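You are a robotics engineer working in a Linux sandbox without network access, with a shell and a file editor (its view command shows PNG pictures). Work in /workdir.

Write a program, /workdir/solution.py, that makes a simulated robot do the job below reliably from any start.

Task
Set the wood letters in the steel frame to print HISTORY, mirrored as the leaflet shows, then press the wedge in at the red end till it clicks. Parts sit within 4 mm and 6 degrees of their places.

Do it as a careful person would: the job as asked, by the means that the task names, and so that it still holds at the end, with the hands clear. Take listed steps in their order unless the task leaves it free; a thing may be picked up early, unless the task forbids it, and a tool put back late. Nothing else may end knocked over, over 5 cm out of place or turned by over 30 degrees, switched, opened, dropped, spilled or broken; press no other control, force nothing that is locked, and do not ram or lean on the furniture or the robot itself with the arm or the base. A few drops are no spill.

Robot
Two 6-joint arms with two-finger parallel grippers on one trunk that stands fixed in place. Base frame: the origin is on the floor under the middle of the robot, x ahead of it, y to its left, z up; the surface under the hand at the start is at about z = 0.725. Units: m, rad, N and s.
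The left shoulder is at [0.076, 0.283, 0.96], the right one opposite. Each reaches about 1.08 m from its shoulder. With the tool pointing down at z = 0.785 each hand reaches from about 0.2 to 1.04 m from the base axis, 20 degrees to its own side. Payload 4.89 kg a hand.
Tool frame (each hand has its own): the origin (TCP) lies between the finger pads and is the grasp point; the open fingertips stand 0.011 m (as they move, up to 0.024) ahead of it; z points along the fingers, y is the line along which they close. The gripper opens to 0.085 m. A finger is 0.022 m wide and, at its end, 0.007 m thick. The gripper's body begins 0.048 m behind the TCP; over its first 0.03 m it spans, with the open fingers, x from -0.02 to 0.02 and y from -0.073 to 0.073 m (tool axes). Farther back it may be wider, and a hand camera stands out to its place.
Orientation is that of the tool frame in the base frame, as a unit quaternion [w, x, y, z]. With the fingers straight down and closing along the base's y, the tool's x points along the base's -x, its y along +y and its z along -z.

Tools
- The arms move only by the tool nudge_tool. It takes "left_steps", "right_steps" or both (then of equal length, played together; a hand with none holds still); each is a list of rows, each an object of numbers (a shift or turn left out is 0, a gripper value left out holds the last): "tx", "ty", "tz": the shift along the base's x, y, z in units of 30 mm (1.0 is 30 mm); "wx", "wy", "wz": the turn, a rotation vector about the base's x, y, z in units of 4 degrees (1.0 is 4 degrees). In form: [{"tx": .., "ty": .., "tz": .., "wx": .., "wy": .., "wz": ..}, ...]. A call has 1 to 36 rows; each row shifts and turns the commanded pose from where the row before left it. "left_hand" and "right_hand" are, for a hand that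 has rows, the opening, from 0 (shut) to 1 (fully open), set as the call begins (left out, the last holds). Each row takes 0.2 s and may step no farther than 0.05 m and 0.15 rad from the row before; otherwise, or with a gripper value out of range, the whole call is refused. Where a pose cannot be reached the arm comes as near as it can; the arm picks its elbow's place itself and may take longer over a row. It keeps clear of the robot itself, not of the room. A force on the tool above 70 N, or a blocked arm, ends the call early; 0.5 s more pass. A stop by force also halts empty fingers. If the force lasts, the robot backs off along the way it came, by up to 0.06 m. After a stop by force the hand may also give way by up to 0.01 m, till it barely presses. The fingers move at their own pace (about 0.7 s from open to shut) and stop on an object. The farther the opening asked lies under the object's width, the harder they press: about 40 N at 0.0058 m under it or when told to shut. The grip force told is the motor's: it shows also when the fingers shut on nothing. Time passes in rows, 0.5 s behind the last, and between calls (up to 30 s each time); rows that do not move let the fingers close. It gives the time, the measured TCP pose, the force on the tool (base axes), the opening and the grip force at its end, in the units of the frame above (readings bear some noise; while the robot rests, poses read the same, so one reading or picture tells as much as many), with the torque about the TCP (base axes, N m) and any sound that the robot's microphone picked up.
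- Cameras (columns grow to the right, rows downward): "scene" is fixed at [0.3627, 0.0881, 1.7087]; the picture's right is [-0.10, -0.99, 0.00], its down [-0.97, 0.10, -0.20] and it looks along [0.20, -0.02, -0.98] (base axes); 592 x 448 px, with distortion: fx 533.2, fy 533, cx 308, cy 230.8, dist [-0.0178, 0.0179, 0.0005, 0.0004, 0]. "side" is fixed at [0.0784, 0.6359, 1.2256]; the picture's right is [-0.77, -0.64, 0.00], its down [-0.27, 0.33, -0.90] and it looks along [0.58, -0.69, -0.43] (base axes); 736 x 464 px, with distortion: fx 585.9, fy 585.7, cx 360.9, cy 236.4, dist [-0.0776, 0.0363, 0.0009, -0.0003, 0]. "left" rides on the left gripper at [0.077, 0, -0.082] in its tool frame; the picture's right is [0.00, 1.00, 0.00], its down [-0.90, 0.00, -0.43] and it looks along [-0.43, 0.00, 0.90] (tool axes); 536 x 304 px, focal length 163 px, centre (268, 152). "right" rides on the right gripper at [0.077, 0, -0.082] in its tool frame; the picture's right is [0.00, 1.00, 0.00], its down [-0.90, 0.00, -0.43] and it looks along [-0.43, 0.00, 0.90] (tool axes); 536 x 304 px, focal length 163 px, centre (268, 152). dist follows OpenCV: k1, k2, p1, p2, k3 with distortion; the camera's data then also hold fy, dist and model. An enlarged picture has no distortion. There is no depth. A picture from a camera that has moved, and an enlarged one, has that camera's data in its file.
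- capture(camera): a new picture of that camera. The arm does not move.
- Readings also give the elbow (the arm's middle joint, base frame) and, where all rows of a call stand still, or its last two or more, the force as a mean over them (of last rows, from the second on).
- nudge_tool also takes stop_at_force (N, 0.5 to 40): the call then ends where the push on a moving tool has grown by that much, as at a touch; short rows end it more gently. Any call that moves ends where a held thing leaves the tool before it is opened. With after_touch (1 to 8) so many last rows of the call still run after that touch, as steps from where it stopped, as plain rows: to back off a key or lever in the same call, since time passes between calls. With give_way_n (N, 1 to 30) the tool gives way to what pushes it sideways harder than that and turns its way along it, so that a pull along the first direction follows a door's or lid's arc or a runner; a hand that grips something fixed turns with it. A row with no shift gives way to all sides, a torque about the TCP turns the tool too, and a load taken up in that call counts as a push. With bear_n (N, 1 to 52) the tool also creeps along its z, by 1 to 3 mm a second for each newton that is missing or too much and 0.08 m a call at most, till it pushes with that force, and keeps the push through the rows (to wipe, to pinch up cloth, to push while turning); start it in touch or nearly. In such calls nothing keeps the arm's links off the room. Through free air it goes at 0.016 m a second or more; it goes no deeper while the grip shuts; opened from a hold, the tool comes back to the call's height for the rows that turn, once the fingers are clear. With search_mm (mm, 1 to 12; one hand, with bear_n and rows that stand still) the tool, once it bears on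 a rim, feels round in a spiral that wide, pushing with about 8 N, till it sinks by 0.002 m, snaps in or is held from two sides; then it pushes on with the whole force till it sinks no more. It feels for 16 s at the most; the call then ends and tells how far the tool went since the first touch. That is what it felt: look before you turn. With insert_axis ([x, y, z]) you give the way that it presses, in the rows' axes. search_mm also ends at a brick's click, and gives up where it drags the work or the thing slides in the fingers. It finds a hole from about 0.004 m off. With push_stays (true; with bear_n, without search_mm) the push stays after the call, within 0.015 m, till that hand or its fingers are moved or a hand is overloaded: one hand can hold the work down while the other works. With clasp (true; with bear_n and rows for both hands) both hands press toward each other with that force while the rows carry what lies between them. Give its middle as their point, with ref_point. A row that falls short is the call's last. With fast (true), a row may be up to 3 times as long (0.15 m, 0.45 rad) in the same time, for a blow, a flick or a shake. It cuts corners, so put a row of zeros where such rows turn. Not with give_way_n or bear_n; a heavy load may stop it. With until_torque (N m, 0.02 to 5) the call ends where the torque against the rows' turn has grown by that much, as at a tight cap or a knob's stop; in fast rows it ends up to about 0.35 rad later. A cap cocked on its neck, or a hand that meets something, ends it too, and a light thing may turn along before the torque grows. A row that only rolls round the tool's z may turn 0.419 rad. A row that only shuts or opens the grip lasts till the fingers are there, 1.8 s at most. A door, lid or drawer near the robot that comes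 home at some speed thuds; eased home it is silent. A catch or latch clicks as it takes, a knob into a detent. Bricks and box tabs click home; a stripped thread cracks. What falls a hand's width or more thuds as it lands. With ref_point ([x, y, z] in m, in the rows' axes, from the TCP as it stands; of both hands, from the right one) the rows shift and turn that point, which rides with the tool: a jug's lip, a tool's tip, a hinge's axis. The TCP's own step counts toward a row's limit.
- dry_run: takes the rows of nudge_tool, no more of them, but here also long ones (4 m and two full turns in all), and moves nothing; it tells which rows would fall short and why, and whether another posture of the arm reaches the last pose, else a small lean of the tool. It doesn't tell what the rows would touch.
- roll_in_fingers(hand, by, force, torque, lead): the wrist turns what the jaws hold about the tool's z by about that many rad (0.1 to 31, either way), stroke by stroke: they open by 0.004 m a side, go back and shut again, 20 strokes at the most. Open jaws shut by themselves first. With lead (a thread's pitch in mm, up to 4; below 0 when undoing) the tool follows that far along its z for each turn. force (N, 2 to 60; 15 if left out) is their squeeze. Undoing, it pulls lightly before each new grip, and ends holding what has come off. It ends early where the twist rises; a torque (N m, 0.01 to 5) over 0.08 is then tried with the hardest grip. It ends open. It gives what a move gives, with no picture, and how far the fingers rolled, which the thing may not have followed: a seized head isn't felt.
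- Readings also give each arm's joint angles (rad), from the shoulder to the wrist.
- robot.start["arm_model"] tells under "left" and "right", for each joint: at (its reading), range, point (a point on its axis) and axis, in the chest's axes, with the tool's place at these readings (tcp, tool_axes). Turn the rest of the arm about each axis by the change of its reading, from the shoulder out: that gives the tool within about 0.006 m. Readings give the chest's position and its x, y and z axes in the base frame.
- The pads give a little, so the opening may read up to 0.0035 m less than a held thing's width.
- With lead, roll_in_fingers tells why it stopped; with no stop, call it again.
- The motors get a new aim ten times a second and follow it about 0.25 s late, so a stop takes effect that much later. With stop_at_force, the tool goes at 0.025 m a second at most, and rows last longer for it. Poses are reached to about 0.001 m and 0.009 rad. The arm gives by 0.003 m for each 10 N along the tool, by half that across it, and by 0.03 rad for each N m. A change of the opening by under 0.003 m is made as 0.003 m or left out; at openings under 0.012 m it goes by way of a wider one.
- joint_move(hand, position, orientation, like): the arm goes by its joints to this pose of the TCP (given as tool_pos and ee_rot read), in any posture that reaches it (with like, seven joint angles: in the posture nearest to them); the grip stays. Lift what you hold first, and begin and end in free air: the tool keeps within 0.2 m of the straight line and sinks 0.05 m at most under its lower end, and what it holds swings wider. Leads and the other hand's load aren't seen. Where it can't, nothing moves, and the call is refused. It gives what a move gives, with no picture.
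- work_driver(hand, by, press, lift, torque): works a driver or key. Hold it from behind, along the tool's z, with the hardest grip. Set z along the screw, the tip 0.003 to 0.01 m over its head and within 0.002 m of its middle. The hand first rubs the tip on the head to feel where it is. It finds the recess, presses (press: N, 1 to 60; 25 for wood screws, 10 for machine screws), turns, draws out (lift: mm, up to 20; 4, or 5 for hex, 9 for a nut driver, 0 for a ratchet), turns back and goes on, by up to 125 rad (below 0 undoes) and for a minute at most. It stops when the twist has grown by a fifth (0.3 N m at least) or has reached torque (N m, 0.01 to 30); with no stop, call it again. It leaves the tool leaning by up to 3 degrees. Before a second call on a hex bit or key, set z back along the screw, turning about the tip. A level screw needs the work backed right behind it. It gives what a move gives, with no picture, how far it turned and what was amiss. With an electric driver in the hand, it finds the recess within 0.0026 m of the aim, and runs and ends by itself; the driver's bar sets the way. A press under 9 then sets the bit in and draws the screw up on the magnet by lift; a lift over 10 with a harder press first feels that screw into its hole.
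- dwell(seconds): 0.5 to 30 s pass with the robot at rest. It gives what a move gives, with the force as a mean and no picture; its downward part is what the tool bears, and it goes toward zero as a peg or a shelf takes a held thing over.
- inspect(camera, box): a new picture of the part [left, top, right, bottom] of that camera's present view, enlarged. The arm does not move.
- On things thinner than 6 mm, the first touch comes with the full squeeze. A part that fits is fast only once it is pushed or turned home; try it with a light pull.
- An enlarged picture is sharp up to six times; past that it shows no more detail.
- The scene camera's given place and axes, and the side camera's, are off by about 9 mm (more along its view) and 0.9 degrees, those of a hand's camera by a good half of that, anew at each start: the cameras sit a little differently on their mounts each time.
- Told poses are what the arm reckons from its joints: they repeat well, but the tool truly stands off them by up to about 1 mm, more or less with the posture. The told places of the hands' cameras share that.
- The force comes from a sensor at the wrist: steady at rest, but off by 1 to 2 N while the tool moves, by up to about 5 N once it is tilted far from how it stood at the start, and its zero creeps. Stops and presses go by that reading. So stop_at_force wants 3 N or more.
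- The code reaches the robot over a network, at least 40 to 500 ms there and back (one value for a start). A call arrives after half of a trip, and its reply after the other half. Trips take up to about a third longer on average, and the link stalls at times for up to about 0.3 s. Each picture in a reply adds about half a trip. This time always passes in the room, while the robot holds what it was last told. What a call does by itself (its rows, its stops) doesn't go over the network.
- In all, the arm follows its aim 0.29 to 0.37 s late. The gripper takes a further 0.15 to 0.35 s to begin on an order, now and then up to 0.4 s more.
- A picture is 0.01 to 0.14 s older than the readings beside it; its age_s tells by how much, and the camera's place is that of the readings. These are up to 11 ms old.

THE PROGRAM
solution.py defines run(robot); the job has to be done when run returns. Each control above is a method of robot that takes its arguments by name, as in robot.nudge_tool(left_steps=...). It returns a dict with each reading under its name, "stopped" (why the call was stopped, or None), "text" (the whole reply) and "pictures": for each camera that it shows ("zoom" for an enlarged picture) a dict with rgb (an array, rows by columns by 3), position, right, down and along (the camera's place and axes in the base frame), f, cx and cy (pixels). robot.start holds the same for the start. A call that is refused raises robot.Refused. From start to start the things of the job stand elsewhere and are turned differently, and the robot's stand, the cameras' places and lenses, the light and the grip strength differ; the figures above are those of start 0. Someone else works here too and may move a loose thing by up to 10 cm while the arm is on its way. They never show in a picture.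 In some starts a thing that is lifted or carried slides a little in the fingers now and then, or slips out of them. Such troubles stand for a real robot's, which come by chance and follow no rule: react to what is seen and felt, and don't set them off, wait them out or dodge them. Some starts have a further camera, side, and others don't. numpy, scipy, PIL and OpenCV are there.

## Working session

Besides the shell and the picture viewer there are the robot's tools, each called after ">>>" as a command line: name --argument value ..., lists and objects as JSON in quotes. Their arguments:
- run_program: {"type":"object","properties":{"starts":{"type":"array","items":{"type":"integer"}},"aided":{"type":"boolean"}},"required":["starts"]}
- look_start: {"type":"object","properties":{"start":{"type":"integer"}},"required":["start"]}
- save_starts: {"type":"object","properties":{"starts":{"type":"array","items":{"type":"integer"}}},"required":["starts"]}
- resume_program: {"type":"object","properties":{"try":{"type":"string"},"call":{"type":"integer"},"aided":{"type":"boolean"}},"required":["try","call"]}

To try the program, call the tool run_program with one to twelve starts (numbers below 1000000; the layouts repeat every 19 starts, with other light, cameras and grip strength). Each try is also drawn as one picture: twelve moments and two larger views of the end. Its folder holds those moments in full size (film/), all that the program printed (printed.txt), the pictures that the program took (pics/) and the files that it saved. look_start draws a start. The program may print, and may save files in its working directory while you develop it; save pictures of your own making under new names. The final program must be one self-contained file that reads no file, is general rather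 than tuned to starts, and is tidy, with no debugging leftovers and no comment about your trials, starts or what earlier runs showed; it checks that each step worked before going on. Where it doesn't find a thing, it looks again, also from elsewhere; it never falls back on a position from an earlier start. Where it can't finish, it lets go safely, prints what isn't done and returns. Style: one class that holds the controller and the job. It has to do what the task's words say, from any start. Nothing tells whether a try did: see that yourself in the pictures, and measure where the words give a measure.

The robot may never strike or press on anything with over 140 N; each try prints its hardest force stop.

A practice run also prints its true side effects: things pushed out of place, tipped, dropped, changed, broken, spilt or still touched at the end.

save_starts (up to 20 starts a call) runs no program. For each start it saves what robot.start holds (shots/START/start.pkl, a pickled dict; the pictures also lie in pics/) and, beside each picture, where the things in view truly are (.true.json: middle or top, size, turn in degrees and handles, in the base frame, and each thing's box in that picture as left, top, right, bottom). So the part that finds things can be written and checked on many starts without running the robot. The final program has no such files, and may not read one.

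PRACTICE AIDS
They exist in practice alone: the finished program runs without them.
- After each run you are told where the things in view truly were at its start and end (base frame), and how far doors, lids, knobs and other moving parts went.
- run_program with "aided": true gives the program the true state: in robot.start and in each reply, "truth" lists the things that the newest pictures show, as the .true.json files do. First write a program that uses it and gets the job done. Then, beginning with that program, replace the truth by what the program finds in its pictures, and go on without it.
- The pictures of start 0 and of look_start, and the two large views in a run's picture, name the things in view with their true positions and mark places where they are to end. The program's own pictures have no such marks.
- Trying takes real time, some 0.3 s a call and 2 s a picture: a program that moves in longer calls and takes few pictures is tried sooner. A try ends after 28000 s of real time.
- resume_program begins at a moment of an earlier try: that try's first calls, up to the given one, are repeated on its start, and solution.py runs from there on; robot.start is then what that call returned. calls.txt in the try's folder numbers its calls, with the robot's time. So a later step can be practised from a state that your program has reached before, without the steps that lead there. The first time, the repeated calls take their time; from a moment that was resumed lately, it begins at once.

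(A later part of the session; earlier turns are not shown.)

>>> run_program --starts '[3817,3818,3808,3804,3813,3811]'

```text
start 3817: the program ran to its end; ended at 457 s after 221 calls; force stops 0; side effects: none; picture: runs/040_start3817/film.png
truly, at the start (base frame, m): steel type frame middle [0.552, 0.0, 0.738], turned -90.0 degrees; wood letter h middle [0.465, 0.18, 0.741], turned 155.0 degrees; wood letter i middle [0.459, -0.153, 0.734], turned -169.0 degrees; wood letter s middle [0.6, -0.25, 0.743], turned -95.0 degrees; wood letter t middle [0.661, 0.17, 0.74], turned 143.0 degrees; wood letter o middle [0.6, 0.246, 0.743], turned 0.0 degrees; wood letter r middle [0.518, 0.247, 0.743], turned 90.0 degrees; wood letter y middle [0.602, -0.182, 0.743], turned 180.0 degrees; red locking wedge middle [0.533, -0.213, 0.741], turned 93.0 degrees; pocket diary middle [0.727, 0.376, 0.733], turned -75.0 degrees; wood type board middle [0.56, 0.0, 0.728], turned -90.0 degrees; wood type leaflet middle [0.811, -0.072, 0.858], turned -92.0 degrees; blue folder middle [0.865, -0.439, 0.986], turned -89.0 degrees; stack of papers middle [0.865, -0.436, 0.973], turned -90.0 degrees; black folder middle [0.867, -0.434, 0.96], turned -90.0 degrees; stack of papers middle [0.865, -0.436, 0.947], turned -91.0 degrees
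truly, at the end (base frame, m): steel type frame middle [0.552, 0.0, 0.738], turned -90.0 degrees; wood letter h middle [0.553, -0.1, 0.747], turned 90.0 degrees; wood letter i middle [0.552, -0.075, 0.747], turned -90.0 degrees; wood letter s middle [0.552, -0.053, 0.747], turned 90.0 degrees; wood letter t middle [0.552, -0.028, 0.747], turned -90.0 degrees; wood letter o middle [0.552, 0.002, 0.747], turned -90.0 degrees; wood letter r middle [0.553, 0.034, 0.747], turned -90.0 degrees; wood letter y middle [0.552, 0.064, 0.747], turned -91.0 degrees; red locking wedge middle [0.552, 0.089, 0.745], turned -90.0 degrees; in tray middle [0.57, -0.462, 0.747], turned -90.0 degrees; mouse mat middle [0.4, 0.735, 0.726], turned -58.0 degrees; pocket diary middle [0.727, 0.376, 0.733], turned -75.0 degrees
truly, parts that move: disc player play key slides from 0 (shut) to 2 (open) mm: -0 at the start, -0 to -0 on the way, -0 at the end; disc player lid turns from 0 (shut) to 75 (open) degrees: -0 at the start, -0 to -0 on the way, -0 at the end
HISTORY is set and the wedge has clicked home.

start 3818: the program ran to its end; ended at 576 s after 256 calls; force stops 0; side effects: none; picture: runs/040_start3818/film.png
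truly, at the start (base frame, m): steel type frame middle [0.507, 0.049, 0.738], turned 2.0 degrees; wood letter h middle [0.564, 0.174, 0.743], turned -4.0 degrees; wood letter i middle [0.518, -0.18, 0.743], turned -90.0 degrees; wood letter s middle [0.6, -0.25, 0.743], turned -95.0 degrees; wood letter t middle [0.677, 0.145, 0.737], turned 68.0 degrees; wood letter o middle [0.6, 0.246, 0.743], turned 0.0 degrees; wood letter r middle [0.518, 0.247, 0.743], turned 90.0 degrees; wood letter y middle [0.602, -0.182, 0.743], turned 180.0 degrees; red locking wedge middle [0.477, -0.305, 0.735], turned -105.0 degrees; wood type leaflet middle [0.845, -0.079, 0.858], turned -92.0 degrees; wood type board middle [0.56, 0.0, 0.728], turned -90.0 degrees; stack of papers middle [0.865, -0.436, 0.973], turned -90.0 degrees; black folder middle [0.867, -0.434, 0.96], turned -90.0 degrees; stack of papers middle [0.865, -0.436, 0.947], turned -91.0 degrees; blue folder middle [0.865, -0.439, 0.986], turned -89.0 degrees; black folder middle [0.865, -0.435, 0.933], turned -91.0 degrees
truly, at the end (base frame, m): steel type frame middle [0.507, 0.048, 0.738], turned 2.0 degrees; wood letter h middle [0.606, 0.052, 0.747], turned 2.0 degrees; wood letter i middle [0.581, 0.051, 0.747], turned -178.0 degrees; wood letter s middle [0.56, 0.05, 0.747], turned -178.0 degrees; wood letter t middle [0.535, 0.05, 0.747], turned 2.0 degrees; wood letter o middle [0.505, 0.048, 0.747], turned 2.0 degrees; wood letter r middle [0.473, 0.047, 0.747], turned 2.0 degrees; wood letter y middle [0.443, 0.046, 0.747], turned 2.0 degrees; red locking wedge middle [0.418, 0.045, 0.745], turned -178.0 degrees; in tray middle [0.57, -0.462, 0.747], turned -90.0 degrees; computer mouse middle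 [0.415, 0.745, 0.746], turned -40.0 degrees; mouse mat middle [0.4, 0.735, 0.726], turned -58.0 degrees; pocket diary middle [0.72, 0.374, 0.733], turned -81.0 degrees
truly, parts that move: disc player play key slides from 0 (shut) to 2 (open) mm: -0 at the start, -0 to -0 on the way, -0 at the end; disc player lid turns from 0 (shut) to 75 (open) degrees: -0 at the start, -0 to -0 on the way, -0 at the end
HISTORY is set and the wedge has clicked home.

start 3808: the program ran to its end; ended at 400 s after 220 calls; force stops 0; side effects: none; picture: runs/040_start3808/film.png
truly, at the start (base frame, m): steel type frame middle [0.535, 0.032, 0.738], turned 144.0 degrees; wood letter h middle [0.47, 0.18, 0.742], turned 135.0 degrees; wood letter i middle [0.521, -0.199, 0.743], turned -81.0 degrees; wood letter s middle [0.6, -0.25, 0.743], turned -95.0 degrees; wood letter t middle [0.661, 0.22, 0.737], turned -173.0 degrees; wood letter o middle [0.636, 0.285, 0.742], turned -24.0 degrees; wood letter r middle [0.549, 0.268, 0.743], turned -158.0 degrees; wood letter y middle [0.602, -0.182, 0.743], turned 180.0 degrees; red locking wedge middle [0.535, -0.29, 0.739], turned -147.0 degrees; pocket diary middle [0.686, 0.427, 0.733], turned -81.0 degrees; disc player play key middle [0.881, 0.235, 0.765], slid to -0.0 (shut 0.0, open 0.002); wood type leaflet middle [0.808, -0.067, 0.858], turned -83.0 degrees; folded glasses middle [0.93, 0.355, 0.787], turned -60.0 degrees; blue folder middle [0.865, -0.439, 0.986], turned -89.0 degrees; stack of papers middle [0.865, -0.436, 0.973], turned -90.0 degrees; black folder middle [0.867, -0.434, 0.96], turned -90.0 degrees
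truly, at the end (base frame, m): steel type frame middle [0.536, 0.032, 0.738], turned 144.0 degrees; wood letter h middle [0.456, 0.091, 0.747], turned 144.0 degrees; wood letter i middle [0.476, 0.076, 0.747], turned -36.0 degrees; wood letter s middle [0.492, 0.063, 0.747], turned -36.0 degrees; wood letter t middle [0.513, 0.049, 0.747], turned 144.0 degrees; wood letter o middle [0.537, 0.031, 0.747], turned -36.0 degrees; wood letter r middle [0.563, 0.012, 0.747], turned 144.0 degrees; wood letter y middle [0.587, -0.006, 0.747], turned 144.0 degrees; red locking wedge middle [0.607, -0.021, 0.745], turned -35.0 degrees; in tray middle [0.57, -0.462, 0.747], turned -90.0 degrees; computer mouse middle [0.415, 0.745, 0.746], turned -40.0 degrees; mouse mat middle [0.4, 0.735, 0.726], turned -58.0 degrees; pocket diary middle [0.686, 0.427, 0.733], turned -81.0 degrees
truly, parts that move: disc player play key slides from 0 (shut) to 2 (open) mm: -0 at the start, -0 to -0 on the way, -0 at the end; disc player lid turns from 0 (shut) to 75 (open) degrees: -0 at the start, -0 to -0 on the way, -0 at the end
HISTORY is set and the wedge has clicked home.

start 3804: the program ran to its end; ended at 881 s after 322 calls; force stops 0; side effects: none; picture: runs/040_start3804/film.png
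truly, at the start (base frame, m): steel type frame middle [0.606, 0.097, 0.738], turned 177.0 degrees; wood letter h middle [0.59, 0.226, 0.743], turned -125.0 degrees; wood letter i middle [0.602, -0.109, 0.743], turned -148.0 degrees; wood letter s middle [0.65, -0.2, 0.743], turned -95.0 degrees; wood letter t middle [0.729, 0.172, 0.737], turned 90.0 degrees; wood letter o middle [0.631, 0.294, 0.743], turned -23.0 degrees; wood letter r middle [0.546, 0.289, 0.743], turned -4.0 degrees; wood letter y middle [0.652, -0.132, 0.743], turned 180.0 degrees; red locking wedge middle [0.549, -0.233, 0.741], turned 42.0 degrees; pocket diary middle [0.772, 0.471, 0.733], turned -109.0 degrees; in tray middle [0.62, -0.412, 0.747], turned -90.0 degrees; disc player play key middle [0.931, 0.285, 0.765], slid to -0.0 (shut 0.0, open 0.002); blue folder middle [0.915, -0.389, 0.986], turned -89.0 degrees; stack of papers middle [0.915, -0.386, 0.973], turned -90.0 degrees; black folder middle [0.917, -0.384, 0.96], turned -90.0 degrees; stack of papers middle [0.915, -0.386, 0.947], turned -91.0 degrees
truly, at the end (base frame, m): steel type frame middle [0.606, 0.097, 0.738], turned 177.0 degrees; wood letter h middle [0.507, 0.103, 0.747], turned 177.0 degrees; wood letter i middle [0.532, 0.101, 0.747], turned -3.0 degrees; wood letter s middle [0.553, 0.1, 0.747], turned -3.0 degrees; wood letter t middle [0.578, 0.099, 0.747], turned 177.0 degrees; wood letter o middle [0.608, 0.097, 0.747], turned -3.0 degrees; wood letter r middle [0.64, 0.095, 0.747], turned 177.0 degrees; wood letter y middle [0.669, 0.094, 0.747], turned 176.0 degrees; red locking wedge middle [0.695, 0.092, 0.745], turned 176.0 degrees; in tray middle [0.62, -0.412, 0.747], turned -90.0 degrees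; mouse mat middle [0.45, 0.785, 0.726], turned -58.0 degrees; pocket diary middle [0.772, 0.471, 0.733], turned -109.0 degrees
truly, parts that move: disc player play key slides from 0 (shut) to 2 (open) mm: -0 at the start, -0 to -0 on the way, -0 at the end; disc player lid turns from 0 (shut) to 75 (open) degrees: -0 at the start, -0 to -0 on the way, -0 at the end; radio power switch slides from 0 (shut) to 14 (open) mm: 0 at the start, 0 to 0 on the way, 0 at the end
HISTORY is set and the wedge has clicked home.

start 3813: the program ran to its end; ended at 393 s after 208 calls; force stops 0; side effects: none; picture: runs/040_start3813/film.png
truly, at the start (base frame, m): steel type frame middle [0.607, 0.054, 0.738], turned -16.0 degrees; wood letter h middle [0.558, 0.195, 0.743], turned -176.0 degrees; wood letter i middle [0.516, -0.133, 0.741], turned 64.0 degrees; wood letter s middle [0.65, -0.25, 0.743], turned -95.0 degrees; wood letter t middle [0.729, 0.172, 0.737], turned 156.0 degrees; wood letter o middle [0.675, 0.272, 0.743], turned -33.0 degrees; wood letter r middle [0.568, 0.247, 0.743], turned 90.0 degrees; wood letter y middle [0.652, -0.182, 0.743], turned 180.0 degrees; red locking wedge middle [0.586, -0.238, 0.741], turned -173.0 degrees; wood type board middle [0.61, 0.0, 0.728], turned -90.0 degrees; wood type leaflet middle [0.882, -0.034, 0.858], turned -91.0 degrees; pocket diary middle [0.776, 0.373, 0.733], turned -93.0 degrees; in tray middle [0.62, -0.462, 0.747], turned -90.0 degrees; blue folder middle [0.915, -0.439, 0.986], turned -89.0 degrees; stack of papers middle [0.915, -0.436, 0.973], turned -90.0 degrees; black folder middle [0.917, -0.434, 0.96], turned -90.0 degrees
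truly, at the end (base frame, m): steel type frame middle [0.608, 0.054, 0.738], turned -16.0 degrees; wood letter h middle [0.703, 0.026, 0.747], turned -16.0 degrees; wood letter i middle [0.679, 0.033, 0.747], turned -16.0 degrees; wood letter s middle [0.659, 0.039, 0.747], turned 164.0 degrees; wood letter t middle [0.635, 0.046, 0.747], turned -16.0 degrees; wood letter o middle [0.606, 0.055, 0.747], turned -16.0 degrees; wood letter r middle [0.575, 0.064, 0.747], turned -16.0 degrees; wood letter y middle [0.547, 0.072, 0.747], turned -16.0 degrees; red locking wedge middle [0.522, 0.079, 0.745], turned 165.0 degrees; in tray middle [0.62, -0.462, 0.747], turned -90.0 degrees; mouse mat middle [0.45, 0.735, 0.726], turned -58.0 degrees; computer mouse middle [0.465, 0.745, 0.746], turned -40.0 degrees; pocket diary middle [0.776, 0.373, 0.733], turned -93.0 degrees
truly, parts that move: disc player play key slides from 0 (shut) to 2 (open) mm: -0 at the start, -0 to -0 on the way, -0 at the end; disc player lid turns from 0 (shut) to 75 (open) degrees: -0 at the start, -0 to -0 on the way, -0 at the end
HISTORY is set and the wedge has clicked home.

start 3811: the program ran to its end; ended at 440 s after 194 calls; force stops 0; side effects: none; picture: runs/040_start3811/film.png
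truly, at the start (base frame, m): steel type frame middle [0.524, -0.012, 0.738], turned -176.0 degrees; wood letter h middle [0.498, 0.18, 0.743], turned -88.0 degrees; wood letter i middle [0.468, -0.152, 0.741], turned -98.0 degrees; wood letter s middle [0.6, -0.25, 0.743], turned -95.0 degrees; wood letter t middle [0.673, 0.137, 0.737], turned 102.0 degrees; wood letter o middle [0.626, 0.278, 0.743], turned 19.0 degrees; wood letter r middle [0.518, 0.247, 0.743], turned 90.0 degrees; wood letter y middle [0.602, -0.182, 0.743], turned 180.0 degrees; red locking wedge middle [0.544, -0.235, 0.741], turned -146.0 degrees; black folder middle [0.867, -0.434, 0.96], turned -90.0 degrees; stack of papers middle [0.865, -0.436, 0.973], turned -90.0 degrees; stack of papers middle [0.865, -0.436, 0.947], turned -91.0 degrees; black folder middle [0.865, -0.435, 0.933], turned -91.0 degrees; blue folder middle [0.865, -0.439, 0.986], turned -89.0 degrees; stack of papers middle [0.863, -0.437, 0.885], turned -90.0 degrees; stack of papers middle [0.866, -0.438, 0.875], turned -91.0 degrees
truly, at the end (base frame, m): steel type frame middle [0.524, -0.011, 0.738], turned -176.0 degrees; wood letter h middle [0.425, -0.018, 0.747], turned -176.0 degrees; wood letter i middle [0.45, -0.016, 0.747], turned -176.0 degrees; wood letter s middle [0.471, -0.015, 0.747], turned 4.0 degrees; wood letter t middle [0.496, -0.013, 0.747], turned -176.0 degrees; wood letter o middle [0.526, -0.011, 0.747], turned -176.0 degrees; wood letter r middle [0.558, -0.01, 0.747], turned -176.0 degrees; wood letter y middle [0.587, -0.008, 0.747], turned -176.0 degrees; red locking wedge middle [0.613, -0.006, 0.745], turned 3.0 degrees; in tray middle [0.57, -0.462, 0.747], turned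 -90.0 degrees; mouse mat middle [0.4, 0.735, 0.726], turned -58.0 degrees; pocket diary middle [0.691, 0.358, 0.733], turned -89.0 degrees
truly, parts that move: disc player play key slides from 0 (shut) to 2 (open) mm: -0 at the start, -0 to -0 on the way, -0 at the end; disc player lid turns from 0 (shut) to 75 (open) degrees: -0 at the start, -0 to -0 on the way, -0 at the end; radio volume dial turns from 0 (shut) to 240 (open) degrees: 0 at the start, 0 to 0 on the way, 0 at the end
HISTORY is set and the wedge has clicked home.
```

```bash
cd /workdir && md5sum solution.py final_v2.py && wc -l solution.py && ls runs | tail -20 && cat runs/040_start3804/printed.txt
```

```text
618445939cc34703d3ec411e38ed19a6  solution.py
618445939cc34703d3ec411e38ed19a6  final_v2.py
1422 solution.py
036_start1908
036_start1917
036_start1918
037_start1908
037_start1909
037_start1911
037_start1913
038_start1908
039_start1900
039_start1910
039_start1912
039_start1914
039_start1915
039_start1916
040_start3804
040_start3808
040_start3811
040_start3813
040_start3817
040_start3818
HISTORY is set and the wedge has clicked home.
```

```bash
cd /workdir && ls runs/040_start3804 && sed -n 1,400p runs/040_start3804/calls.txt | cut -c1-150 | awk 'NR<=330' | head -340
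```

```text
calls.txt
film
film.png
pics
printed.txt
solution.py
1 2.6 s nudge_tool
2 4.5 s nudge_tool
3 4.5 s inspect
4 5.9 s nudge_tool
5 6.1 s inspect
6 9.4 s nudge_tool
7 9.5 s inspect
8 12.4 s nudge_tool
9 15.1 s nudge_tool
10 15.2 s inspect
11 22.8 s nudge_tool
12 22.8 s inspect
13 25.0 s nudge_tool
14 25.0 s inspect
15 27.0 s nudge_tool
16 27.1 s inspect
17 30.6 s nudge_tool
18 30.7 s inspect
19 34.3 s nudge_tool
20 34.3 s inspect
21 37.9 s nudge_tool
22 37.9 s inspect
23 41.4 s nudge_tool
24 41.5 s inspect
25 45.0 s nudge_tool
26 47.1 s nudge_tool
27 47.1 s inspect
28 49.2 s nudge_tool
29 49.2 s inspect
30 51.0 s nudge_tool
31 51.1 s inspect
32 54.5 s nudge_tool
33 54.6 s inspect
34 58.1 s nudge_tool
35 58.1 s inspect
36 61.6 s nudge_tool
37 61.7 s inspect
38 65.2 s nudge_tool
39 65.2 s inspect
40 74.5 s nudge_tool
41 74.6 s inspect
42 79.1 s nudge_tool
43 79.2 s inspect
44 87.5 s nudge_tool
45 87.5 s inspect
46 89.4 s nudge_tool
47 89.4 s inspect
48 92.3 s nudge_tool
49 95.6 s nudge_tool
50 95.7 s inspect
51 97.1 s nudge_tool
52 97.1 s inspect
53 100.5 s nudge_tool
54 103.0 s nudge_tool
55 103.1 s inspect
56 105.7 s nudge_tool
57 105.8 s inspect
58 112.6 s nudge_tool
59 112.6 s inspect
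60 116.4 s nudge_tool
61 116.4 s inspect
62 120.2 s nudge_tool
63 120.2 s inspect
64 151.6 s nudge_tool
65 155.8 s nudge_tool
66 155.8 s inspect
67 159.6 s nudge_tool
68 159.7 s inspect
69 163.4 s nudge_tool
70 163.5 s inspect
71 192.0 s nudge_tool
72 196.3 s nudge_tool
73 196.4 s inspect
74 200.1 s nudge_tool
75 200.2 s inspect
76 204.0 s nudge_tool
77 204.0 s inspect
78 240.6 s nudge_tool
79 240.6 s inspect
80 244.4 s nudge_tool
81 244.4 s inspect
82 248.2 s nudge_tool
83 248.3 s inspect
84 281.8 s nudge_tool
85 281.9 s inspect
86 284.8 s nudge_tool
87 287.9 s nudge_tool
88 288.0 s inspect
89 294.5 s nudge_tool
90 297.8 s nudge_tool
91 297.9 s inspect
92 301.9 s nudge_tool
93 302.0 s inspect
94 305.7 s nudge_tool
95 305.8 s inspect
96 309.5 s nudge_tool
97 309.6 s inspect
98 343.3 s nudge_tool
99 343.4 s inspect
100 347.4 s nudge_tool
101 347.5 s inspect
102 351.2 s nudge_tool
103 351.3 s inspect
104 355.1 s nudge_tool
105 355.1 s inspect
106 390.3 s nudge_tool
107 395.6 s nudge_tool
108 395.7 s inspect
109 399.4 s nudge_tool
110 399.5 s inspect
111 403.3 s nudge_tool
112 403.3 s inspect
113 437.5 s nudge_tool
114 441.4 s nudge_tool
115 441.5 s inspect
116 445.2 s nudge_tool
117 445.3 s inspect
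118 449.0 s nudge_tool
119 449.1 s inspect
120 483.0 s nudge_tool
121 483.1 s inspect
122 485.6 s nudge_tool
123 488.4 s nudge_tool
124 488.5 s inspect
125 494.0 s nudge_tool
126 497.7 s nudge_tool
127 497.8 s inspect
128 502.3 s nudge_tool
129 502.4 s inspect
130 510.6 s nudge_tool
131 510.7 s inspect
132 512.1 s nudge_tool
133 512.1 s inspect
134 513.7 s nudge_tool
135 513.8 s inspect
136 516.0 s nudge_tool
137 516.1 s inspect
138 519.5 s nudge_tool
139 522.2 s nudge_tool
140 522.2 s inspect
141 523.7 s nudge_tool
142 523.8 s inspect
143 525.2 s nudge_tool
144 525.2 s inspect
145 531.9 s nudge_tool
146 532.0 s inspect
147 535.7 s nudge_tool
148 535.8 s inspect
149 539.5 s nudge_tool
150 539.6 s inspect
151 566.8 s nudge_tool
152 569.5 s nudge_tool
153 569.5 s inspect
154 572.8 s nudge_tool
155 574.7 s nudge_tool
156 576.3 s nudge_tool
157 578.6 s nudge_tool
158 578.6 s inspect
159 579.7 s nudge_tool
160 582.1 s nudge_tool
161 583.8 s nudge_tool
162 585.1 s nudge_tool
163 586.4 s nudge_tool
164 586.5 s inspect
165 589.6 s nudge_tool
166 592.7 s nudge_tool
167 592.7 s inspect
168 595.9 s nudge_tool
169 598.1 s nudge_tool
170 599.6 s nudge_tool
171 604.0 s nudge_tool
172 604.0 s inspect
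173 605.7 s nudge_tool
174 608.0 s nudge_tool
175 609.6 s nudge_tool
176 610.9 s nudge_tool
177 612.4 s nudge_tool
178 612.5 s inspect
179 615.8 s nudge_tool
180 615.9 s inspect
181 619.1 s nudge_tool
182 621.3 s nudge_tool
183 622.8 s nudge_tool
184 625.9 s nudge_tool
185 626.0 s inspect
186 627.5 s nudge_tool
187 629.8 s nudge_tool
188 631.3 s nudge_tool
189 633.1 s nudge_tool
190 634.4 s nudge_tool
191 634.5 s inspect
192 640.5 s nudge_tool
193 643.8 s nudge_tool
194 643.8 s inspect
195 647.1 s nudge_tool
196 647.2 s inspect
197 650.6 s nudge_tool
198 651.9 s nudge_tool
199 653.5 s nudge_tool
200 655.2 s nudge_tool
201 658.1 s nudge_tool
202 659.4 s nudge_tool
203 661.0 s nudge_tool
204 662.6 s nudge_tool
205 662.6 s inspect
206 665.7 s nudge_tool
207 665.8 s inspect
208 669.0 s nudge_tool
209 670.5 s nudge_tool
210 672.0 s nudge_tool
211 674.9 s nudge_tool
212 675.0 s inspect
213 676.1 s nudge_tool
214 678.4 s nudge_tool
215 679.8 s nudge_tool
216 681.5 s nudge_tool
217 682.8 s nudge_tool
218 682.9 s inspect
219 685.0 s nudge_tool
220 685.0 s inspect
221 688.3 s nudge_tool
222 690.5 s nudge_tool
223 692.0 s nudge_tool
224 693.7 s nudge_tool
225 693.8 s inspect
226 694.9 s nudge_tool
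227 697.3 s nudge_tool
228 698.6 s nudge_tool
229 700.1 s nudge_tool
230 701.7 s nudge_tool
231 701.7 s inspect
232 705.0 s nudge_tool
233 710.6 s nudge_tool
234 710.7 s inspect
235 714.8 s nudge_tool
236 716.8 s nudge_tool
237 718.4 s nudge_tool
238 723.5 s nudge_tool
239 723.5 s inspect
240 725.3 s nudge_tool
241 727.6 s nudge_tool
242 729.1 s nudge_tool
243 730.4 s nudge_tool
244 732.0 s nudge_tool
245 732.0 s inspect
246 737.3 s nudge_tool
247 737.4 s inspect
248 740.6 s nudge_tool
249 742.8 s nudge_tool
250 744.3 s nudge_tool
251 746.2 s nudge_tool
252 746.3 s inspect
253 747.5 s nudge_tool
254 749.8 s nudge_tool
255 751.1 s nudge_tool
256 752.4 s nudge_tool
257 754.0 s nudge_tool
258 754.0 s inspect
259 758.2 s nudge_tool
260 761.9 s nudge_tool
261 761.9 s inspect
262 763.2 s nudge_tool
263 763.2 s inspect
264 764.9 s nudge_tool
265 764.9 s inspect
266 769.2 s nudge_tool
267 772.5 s nudge_tool
268 772.5 s inspect
269 776.2 s nudge_tool
270 776.2 s inspect
271 779.4 s nudge_tool
272 780.8 s nudge_tool
273 782.3 s nudge_tool
274 784.6 s nudge_tool
275 787.5 s nudge_tool
276 789.2 s nudge_tool
277 790.7 s nudge_tool
278 794.6 s nudge_tool
279 794.7 s inspect
280 798.5 s nudge_tool
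281 798.5 s inspect
282 802.3 s nudge_tool
283 802.4 s inspect
284 810.8 s nudge_tool
285 814.3 s nudge_tool
286 814.3 s inspect
287 815.6 s nudge_tool
288 815.7 s inspect
289 816.9 s nudge_tool
290 817.0 s inspect
291 821.3 s nudge_tool
292 824.8 s nudge_tool
293 824.8 s inspect
294 828.1 s nudge_tool
295 830.2 s nudge_tool
296 831.8 s nudge_tool
297 834.9 s nudge_tool
298 835.0 s inspect
299 836.5 s nudge_tool
300 838.8 s nudge_tool
301 839.9 s nudge_tool
302 841.7 s nudge_tool
303 843.2 s nudge_tool
304 843.2 s inspect
305 849.8 s nudge_tool
306 853.7 s nudge_tool
307 853.7 s inspect
308 857.5 s nudge_tool
309 859.8 s nudge_tool
310 860.9 s nudge_tool
311 863.3 s nudge_tool
312 865.6 s nudge_tool
313 867.9 s nudge_tool
314 871.2 s nudge_tool
315 872.4 s nudge_tool
316 874.1 s nudge_tool
317 874.1 s inspect
318 875.5 s nudge_tool
319 875.5 s inspect
320 876.8 s nudge_tool
321 876.9 s inspect
322 881.0 s nudge_tool
```

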